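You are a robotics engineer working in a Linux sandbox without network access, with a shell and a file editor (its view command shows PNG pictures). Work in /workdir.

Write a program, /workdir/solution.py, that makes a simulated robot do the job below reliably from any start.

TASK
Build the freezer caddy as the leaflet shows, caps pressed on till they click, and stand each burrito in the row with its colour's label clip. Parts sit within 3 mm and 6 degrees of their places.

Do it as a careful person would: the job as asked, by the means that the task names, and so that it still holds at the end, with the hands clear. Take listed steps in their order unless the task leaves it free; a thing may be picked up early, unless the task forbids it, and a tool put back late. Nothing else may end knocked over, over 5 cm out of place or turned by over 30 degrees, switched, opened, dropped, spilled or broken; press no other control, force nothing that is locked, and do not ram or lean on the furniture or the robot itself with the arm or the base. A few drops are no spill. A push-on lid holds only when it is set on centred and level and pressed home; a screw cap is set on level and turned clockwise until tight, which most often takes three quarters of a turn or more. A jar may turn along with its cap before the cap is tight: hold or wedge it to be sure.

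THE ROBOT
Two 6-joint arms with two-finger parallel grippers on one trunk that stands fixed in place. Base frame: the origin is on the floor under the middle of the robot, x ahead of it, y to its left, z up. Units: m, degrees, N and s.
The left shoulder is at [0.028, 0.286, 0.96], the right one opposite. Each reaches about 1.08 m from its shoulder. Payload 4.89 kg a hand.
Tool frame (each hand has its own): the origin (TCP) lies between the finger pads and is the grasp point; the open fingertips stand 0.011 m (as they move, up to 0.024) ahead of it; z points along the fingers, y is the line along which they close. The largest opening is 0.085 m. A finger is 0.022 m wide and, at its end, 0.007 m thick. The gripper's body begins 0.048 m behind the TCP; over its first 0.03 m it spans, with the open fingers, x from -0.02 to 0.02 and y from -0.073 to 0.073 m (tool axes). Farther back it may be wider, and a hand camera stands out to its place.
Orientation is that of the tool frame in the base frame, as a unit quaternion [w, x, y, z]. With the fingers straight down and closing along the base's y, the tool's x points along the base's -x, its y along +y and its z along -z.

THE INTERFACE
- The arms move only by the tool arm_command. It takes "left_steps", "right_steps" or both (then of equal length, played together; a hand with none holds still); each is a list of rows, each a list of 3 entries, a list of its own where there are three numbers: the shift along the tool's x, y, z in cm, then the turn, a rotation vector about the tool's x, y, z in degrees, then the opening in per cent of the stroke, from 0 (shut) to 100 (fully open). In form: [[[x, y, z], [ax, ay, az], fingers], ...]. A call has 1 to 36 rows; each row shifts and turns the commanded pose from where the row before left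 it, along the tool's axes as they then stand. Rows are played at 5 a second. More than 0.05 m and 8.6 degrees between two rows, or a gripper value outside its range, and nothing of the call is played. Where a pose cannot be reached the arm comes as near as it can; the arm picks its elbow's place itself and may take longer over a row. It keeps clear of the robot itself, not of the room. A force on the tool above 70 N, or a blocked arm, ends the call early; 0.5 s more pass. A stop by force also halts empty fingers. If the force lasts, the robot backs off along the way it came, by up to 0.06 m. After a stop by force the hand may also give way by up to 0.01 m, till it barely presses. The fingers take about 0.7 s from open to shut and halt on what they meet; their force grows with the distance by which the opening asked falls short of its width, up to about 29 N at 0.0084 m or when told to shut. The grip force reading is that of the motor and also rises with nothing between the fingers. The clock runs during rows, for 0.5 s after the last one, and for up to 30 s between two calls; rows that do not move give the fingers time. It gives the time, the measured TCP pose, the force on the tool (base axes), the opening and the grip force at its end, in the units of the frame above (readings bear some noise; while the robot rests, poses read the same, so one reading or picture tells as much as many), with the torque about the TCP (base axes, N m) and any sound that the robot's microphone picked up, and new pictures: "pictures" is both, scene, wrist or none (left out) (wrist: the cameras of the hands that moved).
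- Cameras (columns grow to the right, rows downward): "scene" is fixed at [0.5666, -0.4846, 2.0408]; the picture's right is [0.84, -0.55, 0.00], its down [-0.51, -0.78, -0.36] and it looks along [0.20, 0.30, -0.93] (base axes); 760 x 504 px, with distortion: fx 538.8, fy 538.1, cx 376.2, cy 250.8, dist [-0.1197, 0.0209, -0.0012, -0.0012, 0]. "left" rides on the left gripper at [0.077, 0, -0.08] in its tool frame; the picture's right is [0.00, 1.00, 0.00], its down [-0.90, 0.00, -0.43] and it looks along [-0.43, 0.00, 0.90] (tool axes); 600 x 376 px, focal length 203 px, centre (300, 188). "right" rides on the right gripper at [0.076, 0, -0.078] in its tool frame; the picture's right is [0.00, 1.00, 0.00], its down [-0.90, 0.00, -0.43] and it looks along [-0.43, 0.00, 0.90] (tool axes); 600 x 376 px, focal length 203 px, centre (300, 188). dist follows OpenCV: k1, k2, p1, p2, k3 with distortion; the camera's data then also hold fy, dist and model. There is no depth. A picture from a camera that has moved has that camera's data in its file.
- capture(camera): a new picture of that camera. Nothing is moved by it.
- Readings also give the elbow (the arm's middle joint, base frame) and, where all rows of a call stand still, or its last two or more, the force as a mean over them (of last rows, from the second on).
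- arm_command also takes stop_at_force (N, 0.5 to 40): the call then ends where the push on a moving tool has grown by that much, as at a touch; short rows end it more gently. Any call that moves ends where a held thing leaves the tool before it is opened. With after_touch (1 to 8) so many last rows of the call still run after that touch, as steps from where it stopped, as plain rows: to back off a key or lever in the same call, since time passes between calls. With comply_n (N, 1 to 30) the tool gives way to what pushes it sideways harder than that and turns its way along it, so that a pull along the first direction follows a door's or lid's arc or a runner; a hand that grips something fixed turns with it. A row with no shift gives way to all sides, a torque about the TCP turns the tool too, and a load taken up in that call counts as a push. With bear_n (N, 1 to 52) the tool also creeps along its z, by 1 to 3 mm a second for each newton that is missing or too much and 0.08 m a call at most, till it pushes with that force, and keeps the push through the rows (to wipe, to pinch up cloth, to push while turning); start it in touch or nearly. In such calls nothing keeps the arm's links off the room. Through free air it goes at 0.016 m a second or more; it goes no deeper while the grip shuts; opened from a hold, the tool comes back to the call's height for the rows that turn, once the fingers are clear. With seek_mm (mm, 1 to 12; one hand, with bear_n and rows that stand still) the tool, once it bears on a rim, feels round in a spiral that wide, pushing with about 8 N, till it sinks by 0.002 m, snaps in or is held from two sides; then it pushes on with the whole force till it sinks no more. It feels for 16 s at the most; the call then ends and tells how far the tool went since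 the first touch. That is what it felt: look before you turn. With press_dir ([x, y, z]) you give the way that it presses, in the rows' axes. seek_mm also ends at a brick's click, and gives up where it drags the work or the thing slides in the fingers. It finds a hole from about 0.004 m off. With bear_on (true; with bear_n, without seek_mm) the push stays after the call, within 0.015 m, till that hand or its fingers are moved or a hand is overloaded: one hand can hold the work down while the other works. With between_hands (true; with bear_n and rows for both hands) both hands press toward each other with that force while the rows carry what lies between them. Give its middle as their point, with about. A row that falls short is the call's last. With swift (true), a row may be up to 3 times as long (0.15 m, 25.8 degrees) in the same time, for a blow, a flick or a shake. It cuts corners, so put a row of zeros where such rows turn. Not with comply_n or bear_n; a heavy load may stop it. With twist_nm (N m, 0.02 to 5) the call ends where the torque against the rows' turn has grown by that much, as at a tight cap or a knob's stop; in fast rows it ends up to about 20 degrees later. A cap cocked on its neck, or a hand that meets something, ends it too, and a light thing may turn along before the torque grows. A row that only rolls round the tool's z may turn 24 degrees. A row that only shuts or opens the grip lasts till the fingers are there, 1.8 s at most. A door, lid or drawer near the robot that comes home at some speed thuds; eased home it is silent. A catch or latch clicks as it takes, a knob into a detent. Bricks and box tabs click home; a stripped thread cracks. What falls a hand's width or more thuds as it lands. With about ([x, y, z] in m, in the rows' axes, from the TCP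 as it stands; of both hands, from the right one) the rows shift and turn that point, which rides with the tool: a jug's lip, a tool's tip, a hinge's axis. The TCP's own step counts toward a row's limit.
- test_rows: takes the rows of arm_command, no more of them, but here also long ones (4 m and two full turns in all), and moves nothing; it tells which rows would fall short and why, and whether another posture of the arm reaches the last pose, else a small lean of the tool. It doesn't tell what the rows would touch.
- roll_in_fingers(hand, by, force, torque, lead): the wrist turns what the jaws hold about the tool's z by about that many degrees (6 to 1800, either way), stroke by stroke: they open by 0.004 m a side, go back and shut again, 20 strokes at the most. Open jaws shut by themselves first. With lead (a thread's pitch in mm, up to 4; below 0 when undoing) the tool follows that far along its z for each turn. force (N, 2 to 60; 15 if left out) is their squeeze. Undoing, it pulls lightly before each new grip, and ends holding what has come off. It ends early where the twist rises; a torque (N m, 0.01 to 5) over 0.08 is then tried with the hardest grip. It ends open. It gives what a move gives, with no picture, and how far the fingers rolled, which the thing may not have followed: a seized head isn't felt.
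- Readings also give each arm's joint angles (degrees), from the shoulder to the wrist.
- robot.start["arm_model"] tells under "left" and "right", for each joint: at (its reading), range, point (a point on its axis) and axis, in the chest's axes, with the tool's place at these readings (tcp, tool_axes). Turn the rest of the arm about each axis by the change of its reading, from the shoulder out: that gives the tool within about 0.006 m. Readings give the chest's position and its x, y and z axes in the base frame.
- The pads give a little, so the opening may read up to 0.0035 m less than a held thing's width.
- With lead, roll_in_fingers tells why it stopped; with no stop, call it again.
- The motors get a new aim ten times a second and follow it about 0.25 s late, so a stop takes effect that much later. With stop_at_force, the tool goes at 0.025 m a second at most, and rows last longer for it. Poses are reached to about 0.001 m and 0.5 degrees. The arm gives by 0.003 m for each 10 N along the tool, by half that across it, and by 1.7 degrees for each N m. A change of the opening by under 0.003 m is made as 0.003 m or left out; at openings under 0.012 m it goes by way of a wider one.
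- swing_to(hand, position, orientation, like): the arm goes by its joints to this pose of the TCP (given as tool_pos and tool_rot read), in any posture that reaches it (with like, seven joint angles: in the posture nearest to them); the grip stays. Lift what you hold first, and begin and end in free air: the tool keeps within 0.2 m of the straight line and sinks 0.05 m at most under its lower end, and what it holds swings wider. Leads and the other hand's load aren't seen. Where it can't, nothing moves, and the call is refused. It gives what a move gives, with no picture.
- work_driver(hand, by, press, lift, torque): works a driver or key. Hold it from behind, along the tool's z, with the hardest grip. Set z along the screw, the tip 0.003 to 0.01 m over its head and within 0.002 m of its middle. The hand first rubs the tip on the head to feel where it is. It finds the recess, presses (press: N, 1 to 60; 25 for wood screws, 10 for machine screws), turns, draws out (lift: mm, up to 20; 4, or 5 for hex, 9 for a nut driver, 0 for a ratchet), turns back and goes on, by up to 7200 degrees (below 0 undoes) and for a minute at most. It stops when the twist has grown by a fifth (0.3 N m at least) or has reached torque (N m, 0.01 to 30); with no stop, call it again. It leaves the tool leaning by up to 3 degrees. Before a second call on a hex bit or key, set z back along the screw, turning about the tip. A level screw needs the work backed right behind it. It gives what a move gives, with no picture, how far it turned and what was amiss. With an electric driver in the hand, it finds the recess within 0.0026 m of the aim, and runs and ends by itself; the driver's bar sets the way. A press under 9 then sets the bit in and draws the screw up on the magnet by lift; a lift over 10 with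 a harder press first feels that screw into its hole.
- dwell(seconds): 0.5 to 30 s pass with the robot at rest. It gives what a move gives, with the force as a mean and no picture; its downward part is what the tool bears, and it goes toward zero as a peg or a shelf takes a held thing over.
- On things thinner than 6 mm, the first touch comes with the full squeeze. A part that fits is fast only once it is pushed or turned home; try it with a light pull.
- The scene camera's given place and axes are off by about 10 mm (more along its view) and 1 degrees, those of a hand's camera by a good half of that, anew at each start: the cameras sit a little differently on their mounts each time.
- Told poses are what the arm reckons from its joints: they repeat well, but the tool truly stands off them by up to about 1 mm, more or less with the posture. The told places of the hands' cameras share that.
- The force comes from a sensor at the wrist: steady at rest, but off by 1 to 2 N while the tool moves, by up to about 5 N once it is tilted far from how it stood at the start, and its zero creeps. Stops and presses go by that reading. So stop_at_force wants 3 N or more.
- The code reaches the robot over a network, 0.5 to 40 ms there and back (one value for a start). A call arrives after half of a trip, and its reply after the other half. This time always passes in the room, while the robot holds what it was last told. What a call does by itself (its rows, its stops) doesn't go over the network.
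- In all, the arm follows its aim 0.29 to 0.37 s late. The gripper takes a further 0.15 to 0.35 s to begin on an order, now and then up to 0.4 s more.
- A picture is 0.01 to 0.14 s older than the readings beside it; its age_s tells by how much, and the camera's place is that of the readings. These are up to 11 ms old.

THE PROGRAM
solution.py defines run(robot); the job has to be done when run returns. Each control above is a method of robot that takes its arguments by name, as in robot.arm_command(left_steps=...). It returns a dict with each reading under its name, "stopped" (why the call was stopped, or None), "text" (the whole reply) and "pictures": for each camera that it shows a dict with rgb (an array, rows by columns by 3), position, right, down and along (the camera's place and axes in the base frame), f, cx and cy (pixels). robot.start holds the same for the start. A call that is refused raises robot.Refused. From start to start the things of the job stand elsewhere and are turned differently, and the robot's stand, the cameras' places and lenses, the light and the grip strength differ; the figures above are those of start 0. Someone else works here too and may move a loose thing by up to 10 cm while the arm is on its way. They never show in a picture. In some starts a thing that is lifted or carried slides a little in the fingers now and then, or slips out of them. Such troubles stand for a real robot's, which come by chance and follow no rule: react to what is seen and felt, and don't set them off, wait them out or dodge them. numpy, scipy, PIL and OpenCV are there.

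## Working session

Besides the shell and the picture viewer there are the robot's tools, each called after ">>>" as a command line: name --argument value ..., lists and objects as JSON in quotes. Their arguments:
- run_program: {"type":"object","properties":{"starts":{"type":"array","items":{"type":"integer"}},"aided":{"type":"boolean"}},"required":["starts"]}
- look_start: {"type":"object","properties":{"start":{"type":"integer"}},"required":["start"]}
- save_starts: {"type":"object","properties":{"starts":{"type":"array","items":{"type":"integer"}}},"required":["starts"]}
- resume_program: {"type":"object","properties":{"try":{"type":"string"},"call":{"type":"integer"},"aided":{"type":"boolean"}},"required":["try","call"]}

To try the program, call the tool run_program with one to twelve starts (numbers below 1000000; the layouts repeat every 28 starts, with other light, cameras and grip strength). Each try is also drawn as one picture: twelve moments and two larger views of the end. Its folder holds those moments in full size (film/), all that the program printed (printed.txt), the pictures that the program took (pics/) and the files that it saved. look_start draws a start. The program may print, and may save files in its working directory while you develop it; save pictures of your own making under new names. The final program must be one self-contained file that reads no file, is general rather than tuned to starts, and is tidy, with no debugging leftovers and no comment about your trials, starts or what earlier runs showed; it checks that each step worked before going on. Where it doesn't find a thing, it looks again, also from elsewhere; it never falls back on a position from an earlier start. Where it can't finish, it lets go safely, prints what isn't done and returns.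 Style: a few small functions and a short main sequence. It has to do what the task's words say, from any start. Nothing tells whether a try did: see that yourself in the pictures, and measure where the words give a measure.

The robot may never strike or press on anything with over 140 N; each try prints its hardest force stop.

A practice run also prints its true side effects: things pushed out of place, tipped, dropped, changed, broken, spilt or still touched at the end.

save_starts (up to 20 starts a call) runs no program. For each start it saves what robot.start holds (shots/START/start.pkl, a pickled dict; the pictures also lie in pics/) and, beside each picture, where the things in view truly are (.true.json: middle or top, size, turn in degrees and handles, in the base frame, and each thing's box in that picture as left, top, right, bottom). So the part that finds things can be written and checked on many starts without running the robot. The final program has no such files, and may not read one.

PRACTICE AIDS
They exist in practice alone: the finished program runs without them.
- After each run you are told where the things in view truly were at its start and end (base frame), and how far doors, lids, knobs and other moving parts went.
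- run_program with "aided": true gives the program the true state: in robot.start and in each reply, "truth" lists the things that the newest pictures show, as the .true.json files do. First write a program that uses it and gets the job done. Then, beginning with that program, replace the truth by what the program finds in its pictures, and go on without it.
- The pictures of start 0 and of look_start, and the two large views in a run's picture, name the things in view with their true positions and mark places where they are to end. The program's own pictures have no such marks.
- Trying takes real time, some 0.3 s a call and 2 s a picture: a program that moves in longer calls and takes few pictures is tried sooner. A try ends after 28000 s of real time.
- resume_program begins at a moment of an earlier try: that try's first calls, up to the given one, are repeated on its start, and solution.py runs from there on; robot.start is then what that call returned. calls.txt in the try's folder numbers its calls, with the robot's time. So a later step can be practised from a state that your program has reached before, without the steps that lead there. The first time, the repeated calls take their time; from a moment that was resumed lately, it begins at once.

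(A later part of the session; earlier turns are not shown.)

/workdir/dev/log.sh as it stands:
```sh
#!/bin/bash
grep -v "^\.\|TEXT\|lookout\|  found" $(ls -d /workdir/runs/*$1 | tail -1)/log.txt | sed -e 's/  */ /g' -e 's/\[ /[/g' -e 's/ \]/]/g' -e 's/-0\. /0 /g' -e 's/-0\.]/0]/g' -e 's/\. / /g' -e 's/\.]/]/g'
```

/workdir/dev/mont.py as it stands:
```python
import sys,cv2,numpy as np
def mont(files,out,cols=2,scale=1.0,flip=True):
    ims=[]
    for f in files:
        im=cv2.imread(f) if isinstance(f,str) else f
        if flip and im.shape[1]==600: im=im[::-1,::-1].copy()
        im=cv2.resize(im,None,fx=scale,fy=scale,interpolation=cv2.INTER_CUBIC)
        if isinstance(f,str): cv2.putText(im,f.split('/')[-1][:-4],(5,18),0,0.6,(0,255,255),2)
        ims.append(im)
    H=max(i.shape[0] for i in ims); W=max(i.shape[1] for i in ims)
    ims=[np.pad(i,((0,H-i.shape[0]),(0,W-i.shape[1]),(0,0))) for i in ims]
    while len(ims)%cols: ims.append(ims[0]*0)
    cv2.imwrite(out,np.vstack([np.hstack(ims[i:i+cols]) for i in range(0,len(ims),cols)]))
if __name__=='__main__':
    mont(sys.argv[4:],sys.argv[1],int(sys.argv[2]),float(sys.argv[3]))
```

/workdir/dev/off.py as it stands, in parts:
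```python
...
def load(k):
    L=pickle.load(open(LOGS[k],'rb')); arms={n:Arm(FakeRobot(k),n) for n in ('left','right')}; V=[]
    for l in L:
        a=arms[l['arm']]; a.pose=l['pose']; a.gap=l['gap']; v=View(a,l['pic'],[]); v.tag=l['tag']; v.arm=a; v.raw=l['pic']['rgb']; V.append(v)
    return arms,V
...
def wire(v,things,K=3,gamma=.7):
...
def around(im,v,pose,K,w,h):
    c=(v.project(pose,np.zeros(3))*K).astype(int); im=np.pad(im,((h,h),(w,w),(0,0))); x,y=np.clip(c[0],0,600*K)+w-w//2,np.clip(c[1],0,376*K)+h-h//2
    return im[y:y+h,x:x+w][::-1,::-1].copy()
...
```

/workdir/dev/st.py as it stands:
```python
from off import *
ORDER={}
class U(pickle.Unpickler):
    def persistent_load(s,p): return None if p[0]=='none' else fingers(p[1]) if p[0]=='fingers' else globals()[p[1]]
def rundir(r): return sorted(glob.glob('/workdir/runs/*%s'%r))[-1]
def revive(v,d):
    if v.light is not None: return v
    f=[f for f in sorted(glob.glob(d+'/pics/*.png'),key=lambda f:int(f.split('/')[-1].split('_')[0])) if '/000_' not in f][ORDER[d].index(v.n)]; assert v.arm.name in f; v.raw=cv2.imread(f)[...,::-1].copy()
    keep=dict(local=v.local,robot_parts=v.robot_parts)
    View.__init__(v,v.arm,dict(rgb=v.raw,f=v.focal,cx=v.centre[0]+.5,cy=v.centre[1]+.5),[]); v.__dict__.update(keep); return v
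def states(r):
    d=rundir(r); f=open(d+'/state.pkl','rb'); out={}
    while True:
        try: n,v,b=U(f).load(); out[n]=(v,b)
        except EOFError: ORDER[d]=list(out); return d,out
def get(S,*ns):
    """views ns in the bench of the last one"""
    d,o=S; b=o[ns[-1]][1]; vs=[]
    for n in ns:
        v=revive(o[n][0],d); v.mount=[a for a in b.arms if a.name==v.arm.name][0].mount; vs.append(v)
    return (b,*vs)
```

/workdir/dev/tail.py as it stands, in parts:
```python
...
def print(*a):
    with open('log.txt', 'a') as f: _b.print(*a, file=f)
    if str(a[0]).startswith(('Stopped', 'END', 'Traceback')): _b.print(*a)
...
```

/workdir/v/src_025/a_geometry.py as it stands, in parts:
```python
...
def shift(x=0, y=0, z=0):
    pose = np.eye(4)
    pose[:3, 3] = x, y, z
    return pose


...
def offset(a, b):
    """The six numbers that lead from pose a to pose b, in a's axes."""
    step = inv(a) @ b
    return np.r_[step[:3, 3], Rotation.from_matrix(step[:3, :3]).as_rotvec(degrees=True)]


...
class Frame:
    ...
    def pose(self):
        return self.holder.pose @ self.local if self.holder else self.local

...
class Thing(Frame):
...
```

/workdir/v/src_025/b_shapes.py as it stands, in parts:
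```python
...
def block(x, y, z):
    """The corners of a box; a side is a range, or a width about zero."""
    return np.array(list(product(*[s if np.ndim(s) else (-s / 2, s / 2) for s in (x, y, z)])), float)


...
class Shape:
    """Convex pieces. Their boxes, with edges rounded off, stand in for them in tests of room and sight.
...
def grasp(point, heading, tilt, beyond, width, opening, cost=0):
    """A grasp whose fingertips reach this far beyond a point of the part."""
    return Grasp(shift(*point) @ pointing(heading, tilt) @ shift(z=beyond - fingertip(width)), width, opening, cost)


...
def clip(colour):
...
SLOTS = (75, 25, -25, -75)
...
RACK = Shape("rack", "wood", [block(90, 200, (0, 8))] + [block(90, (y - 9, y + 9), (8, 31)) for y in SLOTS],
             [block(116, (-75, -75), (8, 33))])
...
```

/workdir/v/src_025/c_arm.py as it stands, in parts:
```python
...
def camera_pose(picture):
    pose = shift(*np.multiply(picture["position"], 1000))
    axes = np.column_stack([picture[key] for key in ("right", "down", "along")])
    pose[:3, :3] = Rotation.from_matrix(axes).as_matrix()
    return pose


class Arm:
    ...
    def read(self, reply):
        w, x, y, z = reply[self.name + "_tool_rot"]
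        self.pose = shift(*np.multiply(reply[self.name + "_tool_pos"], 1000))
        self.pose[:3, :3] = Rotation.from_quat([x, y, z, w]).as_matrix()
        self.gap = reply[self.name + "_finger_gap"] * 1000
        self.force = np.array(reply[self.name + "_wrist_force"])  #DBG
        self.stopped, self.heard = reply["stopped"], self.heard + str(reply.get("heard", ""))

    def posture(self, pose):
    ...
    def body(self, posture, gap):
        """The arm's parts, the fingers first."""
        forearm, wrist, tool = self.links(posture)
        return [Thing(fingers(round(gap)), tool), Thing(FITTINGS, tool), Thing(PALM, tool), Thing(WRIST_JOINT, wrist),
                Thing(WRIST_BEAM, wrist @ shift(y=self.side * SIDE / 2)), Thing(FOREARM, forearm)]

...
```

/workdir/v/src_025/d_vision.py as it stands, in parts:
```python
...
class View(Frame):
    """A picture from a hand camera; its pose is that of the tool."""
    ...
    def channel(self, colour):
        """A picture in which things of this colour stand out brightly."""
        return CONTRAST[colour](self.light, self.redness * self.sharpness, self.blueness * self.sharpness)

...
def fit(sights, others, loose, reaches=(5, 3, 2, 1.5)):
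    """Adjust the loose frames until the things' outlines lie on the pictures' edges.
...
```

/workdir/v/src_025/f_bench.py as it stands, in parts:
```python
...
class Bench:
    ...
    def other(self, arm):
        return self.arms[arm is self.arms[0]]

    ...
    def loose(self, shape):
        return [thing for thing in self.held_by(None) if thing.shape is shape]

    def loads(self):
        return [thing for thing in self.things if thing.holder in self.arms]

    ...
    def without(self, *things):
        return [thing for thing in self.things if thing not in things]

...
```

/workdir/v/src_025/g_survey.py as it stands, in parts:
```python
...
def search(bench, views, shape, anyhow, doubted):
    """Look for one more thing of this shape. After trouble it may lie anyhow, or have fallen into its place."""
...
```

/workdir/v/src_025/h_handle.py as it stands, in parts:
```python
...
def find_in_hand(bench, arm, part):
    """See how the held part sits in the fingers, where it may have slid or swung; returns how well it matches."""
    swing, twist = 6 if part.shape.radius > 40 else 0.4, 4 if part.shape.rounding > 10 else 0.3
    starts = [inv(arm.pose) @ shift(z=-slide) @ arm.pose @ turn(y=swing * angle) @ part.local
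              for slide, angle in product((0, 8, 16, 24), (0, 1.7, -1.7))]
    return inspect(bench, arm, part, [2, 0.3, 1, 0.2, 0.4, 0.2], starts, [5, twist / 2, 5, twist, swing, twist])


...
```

View /workdir/v/a.png

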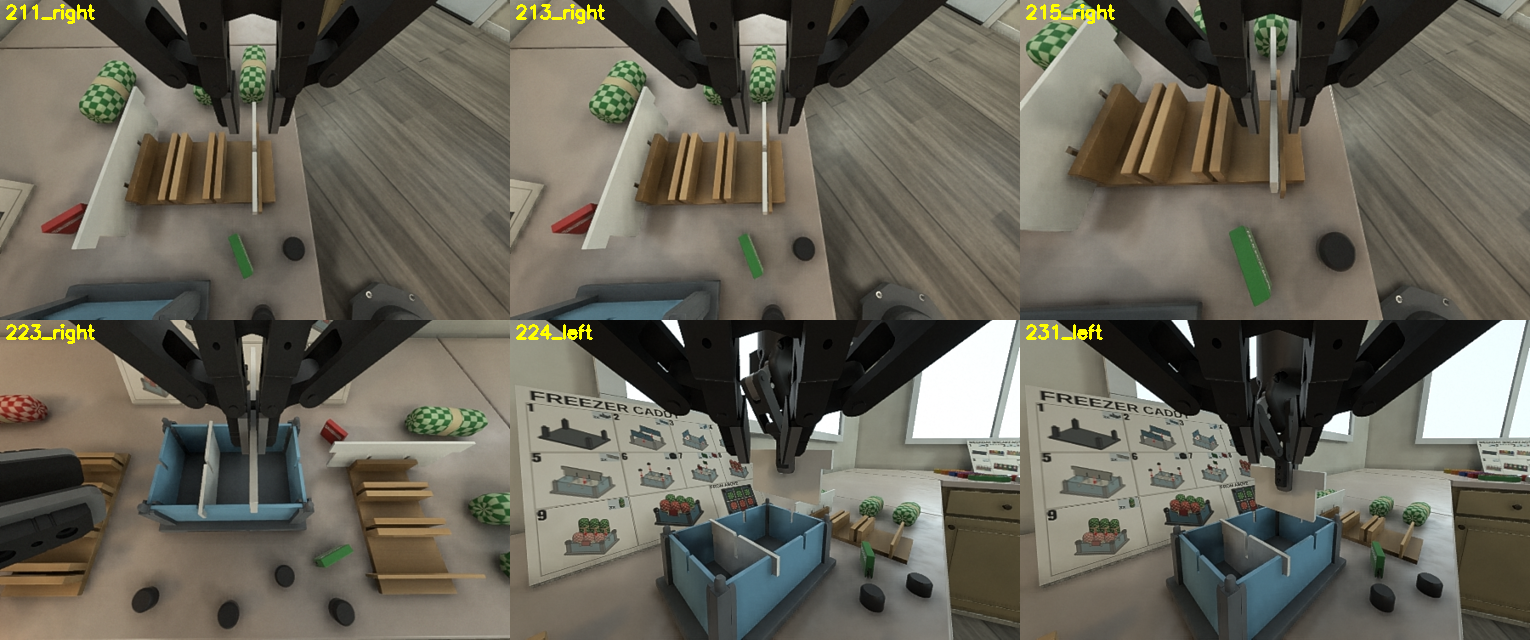

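```bash
cd /workdir && python - <<'E'
import cv2,numpy as np
P='runs/025_start100/pics/'
def c(f,x0,y0,x1,y1,K=3):
    im=cv2.imread(P+f+'.png')[::-1,::-1][y0:y1,x0:x1]; return cv2.resize(im,(500,450),interpolation=cv2.INTER_CUBIC)
a=[c('230_right',400,150,600,370),c('307_right',50,50,250,250),c('215_right',200,40,400,260),c('237_right',180,100,380,280),c('289_right',220,160,420,340),c('224_left',360,180,520,320)]
cv2.imwrite('v/a.png',np.vstack([np.hstack(a[:3]),np.hstack(a[3:])]))
E
grep -h "^MOVE.*\(panel\|divider\)" runs/02*/log.txt runs/019*/log.txt runs/018*/log.txt| cut -c1-150
```

```text
MOVE long divider @803 t2444 (-125 37 220 up+z yaw 25) TRUE[ 0.2 -0.6 -1.5] tilt 7 to @803 t2444 (-219 -116 38 up+z yaw 0) TRUE[195.  120.4   4. ] til
MOVE short divider @417 t1356 (438 -65 132 up+z yaw 60) TRUE[-13.  -23.  -35.8] tilt 90 to @417 t1356 (415 -165 38 up+z yaw -6) TRUE[10.3 77.  58. ] t
```

View /workdir/v/a.png

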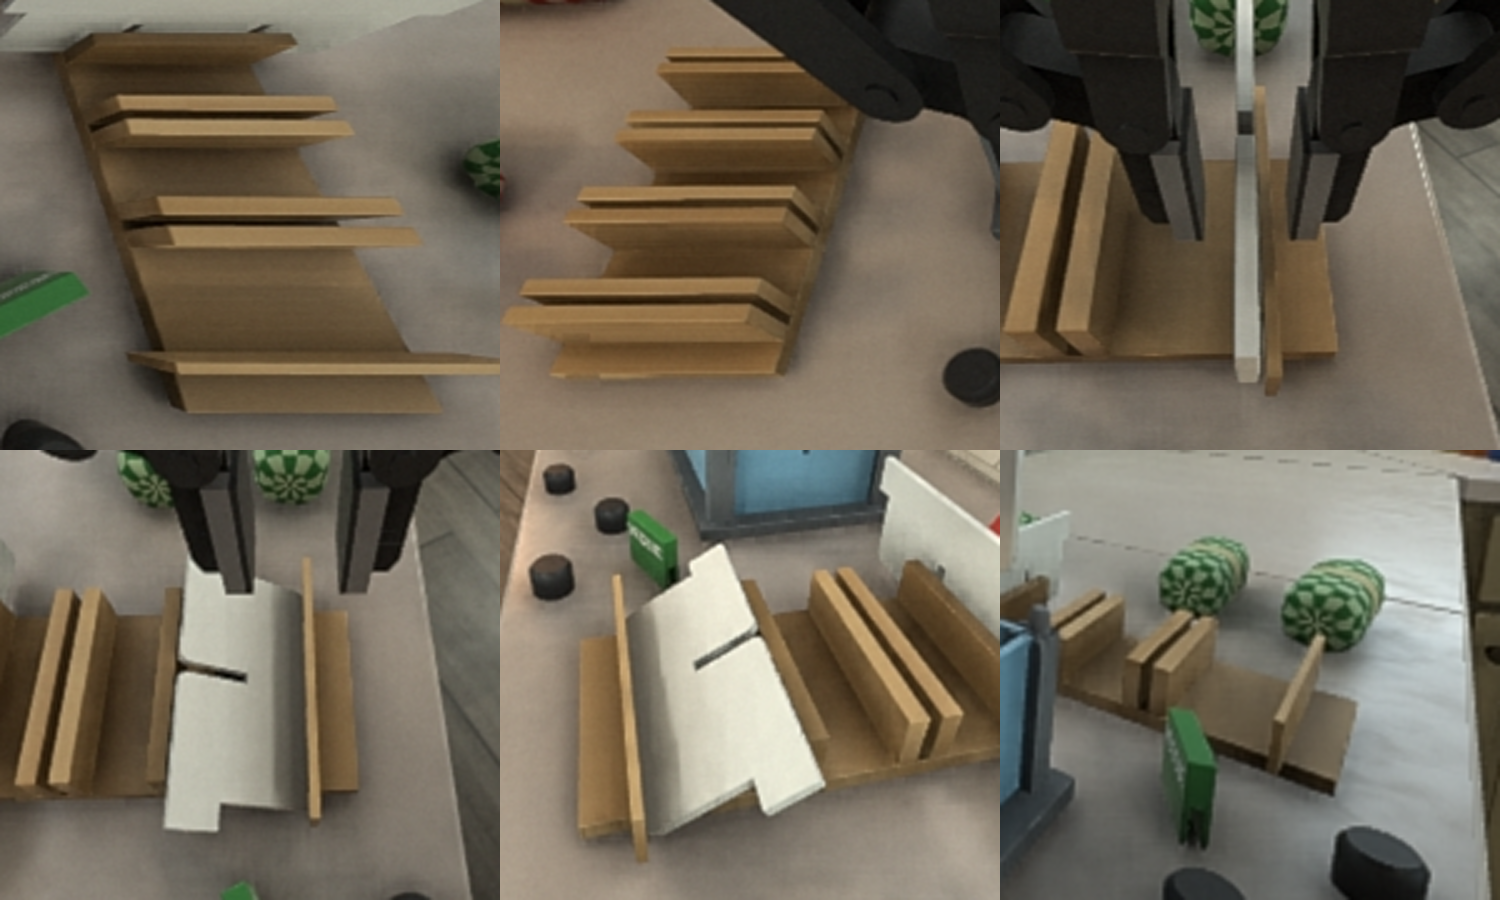

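```bash
cd /workdir && cat dev/off.py | sed -n 30,70p; cat > dev/replay.py <<'E'
from st import *
import json,off
def pic(run,name):
    f=rundir(run)+'/pics/'+name; p=json.load(open(f+'.json')); p['rgb']=cv2.imread(f+'.png')[...,::-1].copy(); return p
def pose_arms(b,run,names,gaps={}):
    for n in names:
        a=[a for a in b.arms if a.name in n][0]; a.pose=camera_pose(pic(run,n))@inv(a.told_mount); a.gap=gaps.get(a.name,a.gap)
def view(b,run,name):
    a=[a for a in b.arms if a.name in name][0]; o=b.other(a); p=pic(run,name); a.pose=camera_pose(p)@inv(a.told_mount)
    v=View(a,p,o.body(o.posture(o.pose),o.gap)); v.raw=p['rgb']; v.arm=a; v.n=int(name[:3]); return v
off.truth_error=lambda *a:''
E
cat > dev/t76.py <<'E'
from replay import *
S=states('026_start100'); b,v=get(S,163); R='025_start100'; p=b.loads()[0]; arm=p.holder; ims=[]
for pair in (('199_right','200_left'),('204_right','205_left'),('223_right','224_left'),('230_right','231_left')):
    if pair[0][:3] in('199','223'): p.local=inv(arm.grasp.pose)
    pose_arms(b,R,pair,{'right':4}); vs=[view(b,R,n) for n in pair]; it=iter(vs); b.look=lambda arm: next(it)
    q=off.find_in_hand(b,arm,p); print(pair,q,offset(inv(arm.grasp.pose),p.local).round(1))
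    for v in vs:
        ims.append(around(wire(v,[p],K=3),v,p.pose,3,400,330))
    v=vs[1]; raw=v.raw; v.raw=cv2.merge([np.clip(v.channel('white')*100,0,255).astype('u1')]*3); ims.append(around(wire(v,[],K=3),v,p.pose,3,400,330)); v.raw=raw
    ims.append(around(wire(v,[],K=3),v,p.pose,3,400,330))
cv2.imwrite('/workdir/v/a.png',np.vstack([np.hstack(ims[i:i+4]) for i in range(0,len(ims),4)]))
E
export OMP_NUM_THREADS=1; python dev/t76.py
```

```text
    im=cv2.resize(v.raw[...,::-1],None,fx=K,fy=K,interpolation=cv2.INTER_CUBIC)
    for t in things:
        p,n,seen,ok=v.edges(t,things if others is None else others,reach); uv=v.project(t.pose,p); e=((uv-seen)*n).sum(1)
        for q,e_,o in zip(uv,e,ok): cv2.circle(im,tuple(np.round(q*K+K/2-.5).astype(int)),1,(255,0,255) if not o else (0,255,0) if abs(e_)<0.5 else (0,0,255) if e_>0 else (255,0,0),-1)
    return im[::-1,::-1].copy()
def wire(v,things,K=3,gamma=.7):
    im=cv2.resize(v.raw[...,::-1],None,fx=K,fy=K,interpolation=cv2.INTER_CUBIC); im=np.clip((im/255.)**gamma*255,0,255).astype('u1')
    for f in things:
        for p in f.shape.pieces:
            uv=(v.project(f.pose,p)*K+K/2-.5).round().astype('i4')
            if len(p)!=8: cv2.polylines(im,[cv2.convexHull(uv)],True,(0,255,0),1); continue
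            for a in range(8):
                for b in (1,2,4):
                    if not a&b: cv2.line(im,tuple(map(int,uv[a])),tuple(map(int,uv[a|b])),(0,255,0),1)
    return im
def around(im,v,pose,K,w,h):
    c=(v.project(pose,np.zeros(3))*K).astype(int); im=np.pad(im,((h,h),(w,w),(0,0))); x,y=np.clip(c[0],0,600*K)+w-w//2,np.clip(c[1],0,376*K)+h-h//2
    return im[y:y+h,x:x+w][::-1,::-1].copy()
def calib(arms,V,base):
    for a in arms.values():
        vs=[v for v in V if v.arm is a and v.tag in('cal','first')]; L={base:[10,10,2,0,0,4],a.mount:[6,6,10,1,1,1]}
        fit(product(vs,[base]),[],L,(14,14,12,8,5,3)); q=fit([(v,t) for v in vs for t in (base,v.robot_parts[-1])],[],L,(5,3,2,1.5,1.5))
    return q
   inspect @199 0.76 0.76 [-0.8  0.1  0.3  0.   0.   0.5] [-2.  -0.  -0.3 -0.   0.  -0. ] 
('199_right', '200_left') 0.7617592461649392 [-2.  -0.  -0.3 -0.   0.  -0. ]
   (reconsidered) False 0.78 0.86
   inspect @204 0.76 0.86 [ 0.3 -0.1 -0.1  0.   0.  -0.1] [-2.4  0.  -0.7 -0.   0.4  0. ] 
('204_right', '205_left') 0.8619458944866843 [-4.4 -0.  -1.  -0.   0.4 -0. ]
   inspect @223 0.77 0.74 [-0.   0.2 -0.1  0.   0.   0.1] [-0.6 -0.  -0.   0.   0.2 -0. ] 
('223_right', '224_left') 0.7396673945059188 [-0.6 -0.  -0.   0.   0.2 -0. ]
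   inspect @230 0.71 0.92 [-0.1 -0.   0.1  0.   0.   0. ] [-2.1  0.  -0.6 -0.   0.   0. ] 
('230_right', '231_left') 0.9160248491955335 [-2.7 -0.  -0.6 -0.   0.2  0. ]
```

View /workdir/v/a.png

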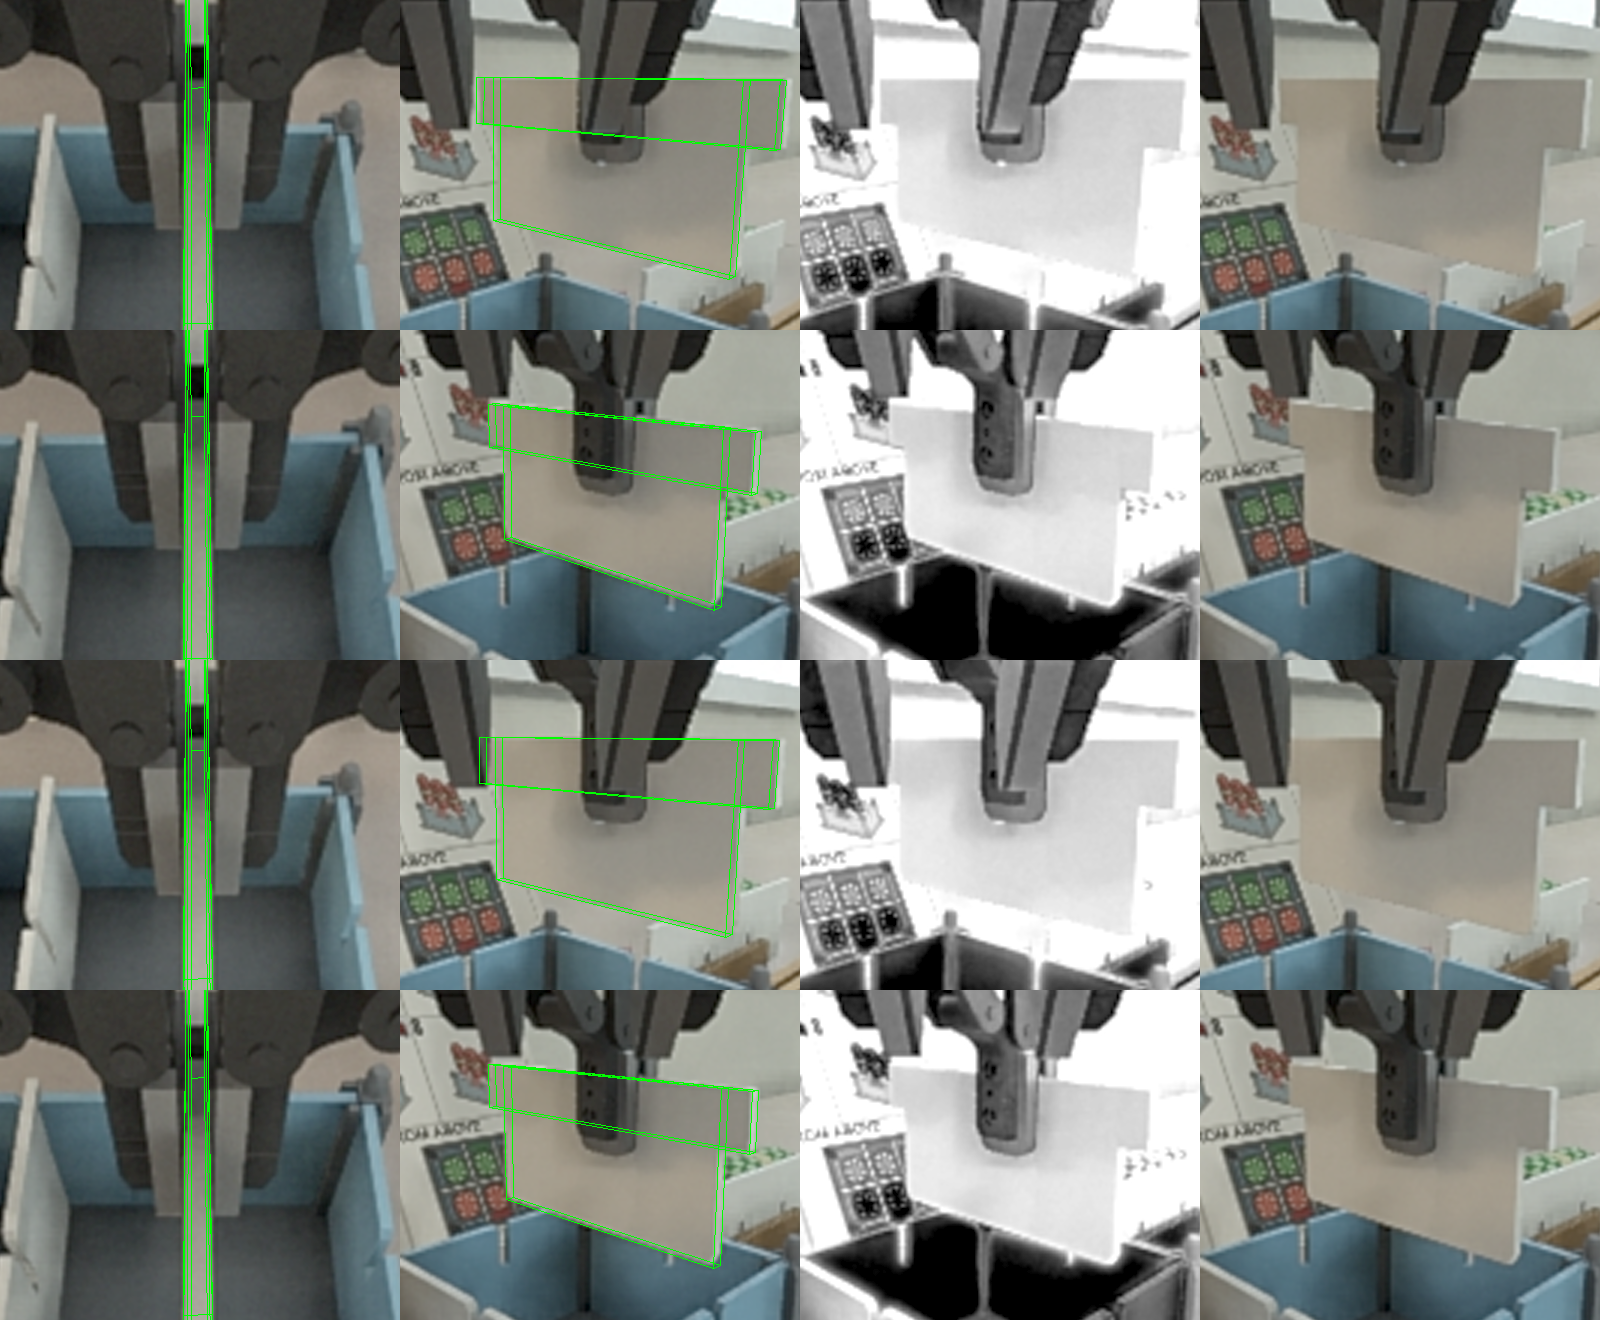

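```bash
cd /workdir && ls runs/025_start103/pics | grep png | tr '\n' ' ' | sed 's/.png//g; s/_right/r/g; s/_left/l/g' | cut -c200-; echo; dev/log.sh 026_start103 | cut -c1-200 | grep -A8 "^long divider" | head -12
```

```text
 147l 148r 154l 155r 161r 163r 169r 170l 175r 176l 183r 184l 190l 192l 202l 203r 211l 212r 217l 219l 225l 228l 230l 233l 235l 237l 240l 244r 246r 248r 251r 253r 255r 257r 263l 265l 268l 274r 276r 278r 284l 286l 288l 291l 294l 296l 298l 302r 304r 306r 309r 311r 313r 315r 321l 323l 325l 327l 329l 331l 333l 338r 340r 342r 344r 346r 348r 350r 356l 358l 360l 363l 365l 367l 369l 374r 376r 378r 380r 382r 384r 386r 392l 394l 396l 398l 400l 402l 404l 409r 411r 413r 415r 417r 419r 421r 

long divider @170 t484 (234 25 38 up+z yaw 1) TRUE[-0.1 0.4 0] tilt 0 [L c43 t45 r0 e31 s130 o21 g(63 34)] [L c51 t45 r0 e77 s112 o21 g(63 34)]
 before grasp 0.88 [2.6 0.9 0 0 0 0]
 before grasp 0.97 [-4.7 -0.1 0 0 0 -0.1]
 gripped 4.0 [0.2 0.2 -0.2 0 0.1 0.1] [-0.4 0.3 -1.3]
 inspect @181 0.78 0.8 [0.4 0.1 0 0 0 0.1] [2.7 -0.1 -1.7 0 -0.2 0] TRUE[-1.3 -0.6 0.6] tilt 1
 lowered (0, 0.0) True [-0.1 0.1 0.2 -0.1 0 0.1] [0.5 0.4 0.1] 4.0
 inspect @190 0.77 0.91 [-0.1 0.2 -0.2 0 0 0] [0.2 -0.2 0.1 -0.4 -0.2 0.1] TRUE[0.1 -0.7 0.8] tilt 0
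cap @191 t539 (-87 -161 8 up+z yaw -92) [L c9 t10 r0 e94 s-0 o38 g(-4 21)] [L c4 t10 r0 e47 s10 o38 g(-4 21)]
 before grasp 1.0 [0.5 -0.4 0 0 0 -0.4]
```

```bash
cd /workdir && P=runs/025_start103/pics; python dev/mont.py v/a.png 3 0.85 $P/{217_left,219_left,274_right,276_right,263_left,268_left}.png;  awk '{printf "%s:%s%s ", $1,$2,substr($4,1,1)}' runs/025_start103/calls.txt | cut -c1800-2200
```

```text
:497.3c 178:506.6a 179:509.7a 180:516.0a 181:516.0c 182:521.3a 183:521.3c 184:522.7a 185:524.3a 186:526.3a 187:528.0a 188:532.6a 189:532.6c 190:536.8a 191:536.8c 192:543.3a 193:543.3c 194:551.2a 195:553.5a 196:553.5c 197:558.8a 198:558.8c 199:563.5a 200:563.5c 201:566.6a 202:566.6c 203:571.9a 204:579.8a 205:584.9a 206:584.9c 207:589.2a 208:589.2c 209:595.7a 210:595.7c 211:603.6a 212:603.7c 213:610.
```

View /workdir/v/a.png

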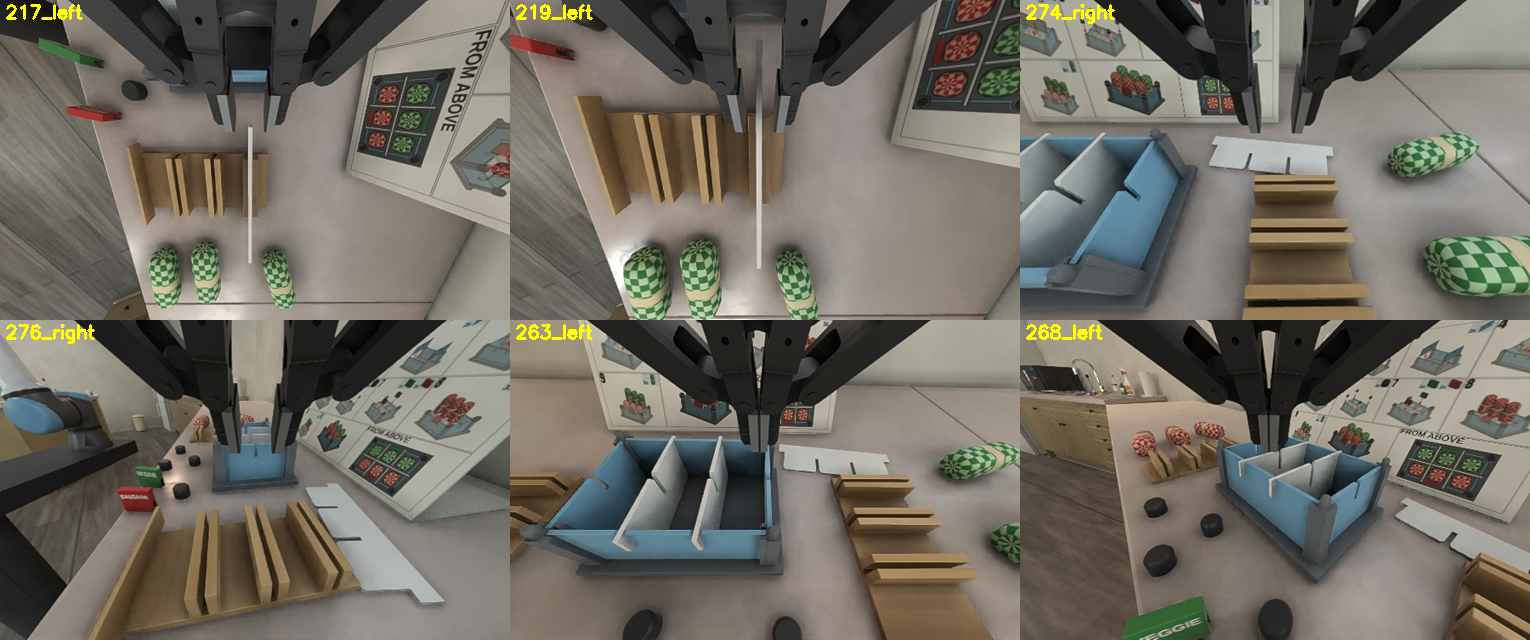

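```bash
cd /workdir && cat > dev/t77.py <<'E'
import glob,re,os
n=0
for d in sorted(glob.glob('/workdir/runs/0[12]*_start*')):
    if not os.path.exists(d+'/log.txt'): continue
    L=open(d+'/log.txt').read().split('\n'); calls=[l.split() for l in open(d+'/calls.txt')]; n+=1
    T={int(c[0]):float(c[1]) for c in calls}; K={int(c[0]):c[3] for c in calls}
    for i,l in enumerate(L):
        m=re.search(r'STOPPED row (\d+) .*left the tool call (\d+)',l)
        if not m or any('INJECT' in x for x in L[i:i+3]): continue
        c=int(m.group(2)); head=[x for x in L[:i] if re.match(r'(MOVE |PASS )?[a-z ]+ @\d+ t',x)][-1]
        cap=max(k for k in K if k<c and K[k]=='capture') if c in K else 0
        f=[x for x in L[i:i+30] if 'found again' in x]
        print(d[-12:],re.sub(r' @.*?\(',' (',head.split('TRUE')[0].split('[')[0],1)[:50],'|',re.sub(r'\s+',' ',L[i-1])[:9],'row',m.group(1),[round(T[k]-T[k-1],1) for k in range(cap+1,c+1) if k in T][-4:],'->',re.search(r'(askew)? @.*?(\(.*?\)).*?(tilt \d+)?$',f[0]).group(2,3) if f else None)
print(n)
E
python dev/t77.py
```

```text
Traceback (most recent call last):
  File "/workdir/dev/t77.py", line 5, in <module>
    L=open(d+'/log.txt').read().split('\n'); calls=[l.split() for l in open(d+'/calls.txt')]; n+=1
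                                                                       ~~~~^^^^^^^^^^^^^^^^
FileNotFoundError: [Errno 2] No such file or directory: '/workdir/runs/014_start11/calls.txt'
```

```bash
cd /workdir && sed -i "s#if not os.path.exists(d+'/log.txt'): continue#if not (os.path.exists(d+'/log.txt') and os.path.exists(d+'/calls.txt')): continue#" dev/t77.py && python dev/t77.py; df -h /workdir | tail -1
```

```text
80
/dev/vda        252G  6.1G   76G   8% /
```

```bash
cd /workdir && sed -i "s#STOPPED row (#STOPPED .*?row (#" dev/t77.py && python dev/t77.py
```

```text
80
```

```bash
cd /workdir && grep -h "left the tool" runs/02*/log.txt | head -3; sed -i "s#row (\\\\d+) .\*left the tool call#row (\\\\d+) .*left the tool.* call#" dev/t77.py; grep STOPPED dev/t77.py; python dev/t77.py
```

```text
   STOPPED stopped in row 7 (right hand): the held thing left the tool; the commanded pose is now the measured one call 183
   STOPPED stopped in row 11 (left hand): the held thing left the tool; the commanded pose is now the measured one call 74
   STOPPED stopped in row 3 (left hand): the held thing left the tool; the commanded pose is now the measured one call 92
        m=re.search(r'STOPPED .*?row (\d+) .*left the tool.* call (\d+)',l)
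s/014_start5 side panel (-229 34 38 up+z yaw -0)  |  TEXT ["l row 7 [1.5, 1.7, 1.9] -> None
/016_start15 end panel (-216 -123 38 up+z yaw 0)  |  gripped  row 5 [1.0, 1.1, 1.2, 1.7] -> None
/016_start15 MOVE red clip (85 -113 5 up+y yaw 178)  |  HEARD th row 19 [1.0, 2.1, 1.0, 4.3] -> None
/016_start17 end panel (-224 -127 38 up+z yaw -1)  |  gripped  row 4 [1.1, 1.1, 1.6, 1.5] -> None
s/018_start0 short divider (226 -13 38 up+z yaw 7)  |  gripped  row 5 [1.1, 1.2, 1.4, 1.7] -> ('(216 -14 38 up+z yaw 7)', 'tilt 0')
s/018_start0 green burrito (422 149 21 up+y yaw -15)  |  gripped  row 25 [1.0, 2.2, 1.0, 5.6] -> ('(163 73 21 up+y yaw -151)', 'tilt 90')
s/018_start5 end panel (-227 -119 38 up+z yaw 1)  |  gripped  row 8 [1.0, 1.3, 1.6, 2.1] -> ('(-144 -90 30 up+z yaw -2)', 'tilt 37')
s/019_start0 green burrito (259 6 199 up+z yaw 90)  |  HEARD th row 18 [1.1, 1.6, 3.4, 4.2] -> ('(419 -82 21 up+y yaw -142)', 'tilt 90')
/019_start18 end panel (-239 -56 38 up+z yaw -3)  |  gripped  row 5 [1.1, 1.5, 1.5, 1.6] -> ('(-226 -79 34 up-y yaw 176)', 'tilt 90')
/019_start19 short divider (223 -29 38 up+z yaw 0)  |  gripped  row 5 [1.5, 1.5, 1.9] -> ('(191 -55 35 up-y yaw -175)', 'tilt 90')
s/020_start0 long divider (220 38 38 up+z yaw 7)  |  gripped  row 7 [1.2, 1.6, 2.1] -> ('(212 20 34 up-y yaw -148)', 'tilt 90')
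/020_start18 side panel (-233 43 38 up+z yaw -4)  |  gripped  row 11 [1.7, 1.5, 2.8] -> ('(-114 -20 25 up+y yaw -174)', 'tilt 89')
/020_start19 end panel (-227 -78 38 up+z yaw -0)  |  gripped  row 3 [1.1, 1.5, 1.5, 1.2] -> ('(-225 -78 38 up+z yaw 0)', 'tilt 0')
/022_start34 green clip (498 -35 17 up+z yaw 86)  |  gripped  row 23 [1.2, 2.2, 1.1, 5.2] -> ('(406 45 21 up+y yaw -1)', 'tilt 90')
/022_start36 side panel (-225 34 38 up+z yaw 0)  |  gripped  row 5 [1.1, 1.3, 1.7] -> ('(-225 34 38 up+z yaw 0)', 'tilt 0')
/022_start36 end panel (-224 -116 38 up+z yaw 1)  |  gripped  row 5 [1.3, 1.7, 1.7] -> ('(-202 -116 38 up+z yaw 0)', 'tilt 0')
/024_start59 side panel (-226 -26 38 up+z yaw 2)  |  gripped  row 7 [1.0, 1.2, 1.4, 1.9] -> ('(-167 -0 38 up+z yaw 3)', 'tilt 26')
/024_start67 green burrito (396 -131 21 up+y yaw -5)  |  gripped  row 5 [1.0, 2.0, 1.0, 1.7] -> ('(373 -122 21 up+y yaw -10)', 'tilt 90')
/024_start71 short divider (230 -70 38 up+z yaw 1)  |  gripped  row 5 [1.0, 1.1, 1.2, 1.9] -> ('(228 -70 38 up+z yaw 1)', 'tilt 0')
80/workdir/dev/t77.py:13: DeprecationWarning: 'count' is passed as positional argument
  print(d[-12:],re.sub(r' @.*?\(',' (',head.split('TRUE')[0].split('[')[0],1)[:50],'|',re.sub(r'\s+',' ',L[i-1])[:9],'row',m.group(1),[round(T[k]-T[k-1],1) for k in range(cap+1,c+1) if k in T][-4:],'->',re.search(r'(askew)? @.*?(\(.*?\)).*?(tilt \d+)?$',f[0]).group(2,3) if f else None)
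```

```bash
cd /workdir && cat > dev/t78.py <<'E'
from replay import *
S=states('026_start100'); b,v=get(S,163); R='025_start100'; b.things=b.without(*b.loads())
rack=max(b.loose(RACK),key=lambda t:(inv(b.site)@t.pose)[0,3])
for a in b.arms: a.pose=a.home
vs=[]
for n in ('223_right','230_right','287_right','289_right','291_right','313_right','371_right'):
    vs.append(view(b,R,n)); vs[-1].robot_parts=[]
others=[t for t in b.things if t is not rack]
three=Shape('rack','wood',[block(90,200,(0,8))]+[block(90,(y-9,y+9),(8,31)) for y in SLOTS[:3]])
r=Thing(three,rack.pose); print(fit(product(vs,[r]),others,{r:[5,5,0,0,0,4]},(6,4,3,2))[r],offset(rack.pose,r.pose))
best=[]
for w,t,h in product((110,116,122),(2,3,4),(30,33,36,39)):
    p=Thing(Shape('p','wood',[block(w,t,(8,h))]),r.pose@shift(y=-78)); q=fit(product(vs,[p]),others,{p:[2,4,0,0,0,0]},(6,4,3,2))[p]; best.append((round(q,2),w,t,h,offset(r.pose,p.pose)[:2].round(1),p))
best.sort(key=lambda x:-x[0])
for x in best[:6]: print(x[:5])
p=best[0][-1]
cv2.imwrite('/workdir/v/a.png',np.vstack([np.hstack([around(wire(v,[r,p],K=3),v,r.pose@shift(y=-50),3,500,450) for v in vv]) for vv in (vs[1:4],vs[4:7])]))
E
export OMP_NUM_THREADS=1; python dev/t78.py
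```

```text
0.5640755165854069 [-0.92  0.12  0.    0.    0.    0.39]
(np.float64(0.55), 116, 4, 33, array([ -0.5, -80.6]))
(np.float64(0.54), 116, 3, 33, array([ -0.6, -80.3]))
(np.float64(0.49), 116, 4, 30, array([ -0.6, -80. ]))
(np.float64(0.48), 122, 4, 33, array([ -0.5, -80.2]))
(np.float64(0.47), 122, 3, 33, array([ -0.7, -80.1]))
(np.float64(0.46), 110, 4, 33, array([ -3.3, -80.6]))
```

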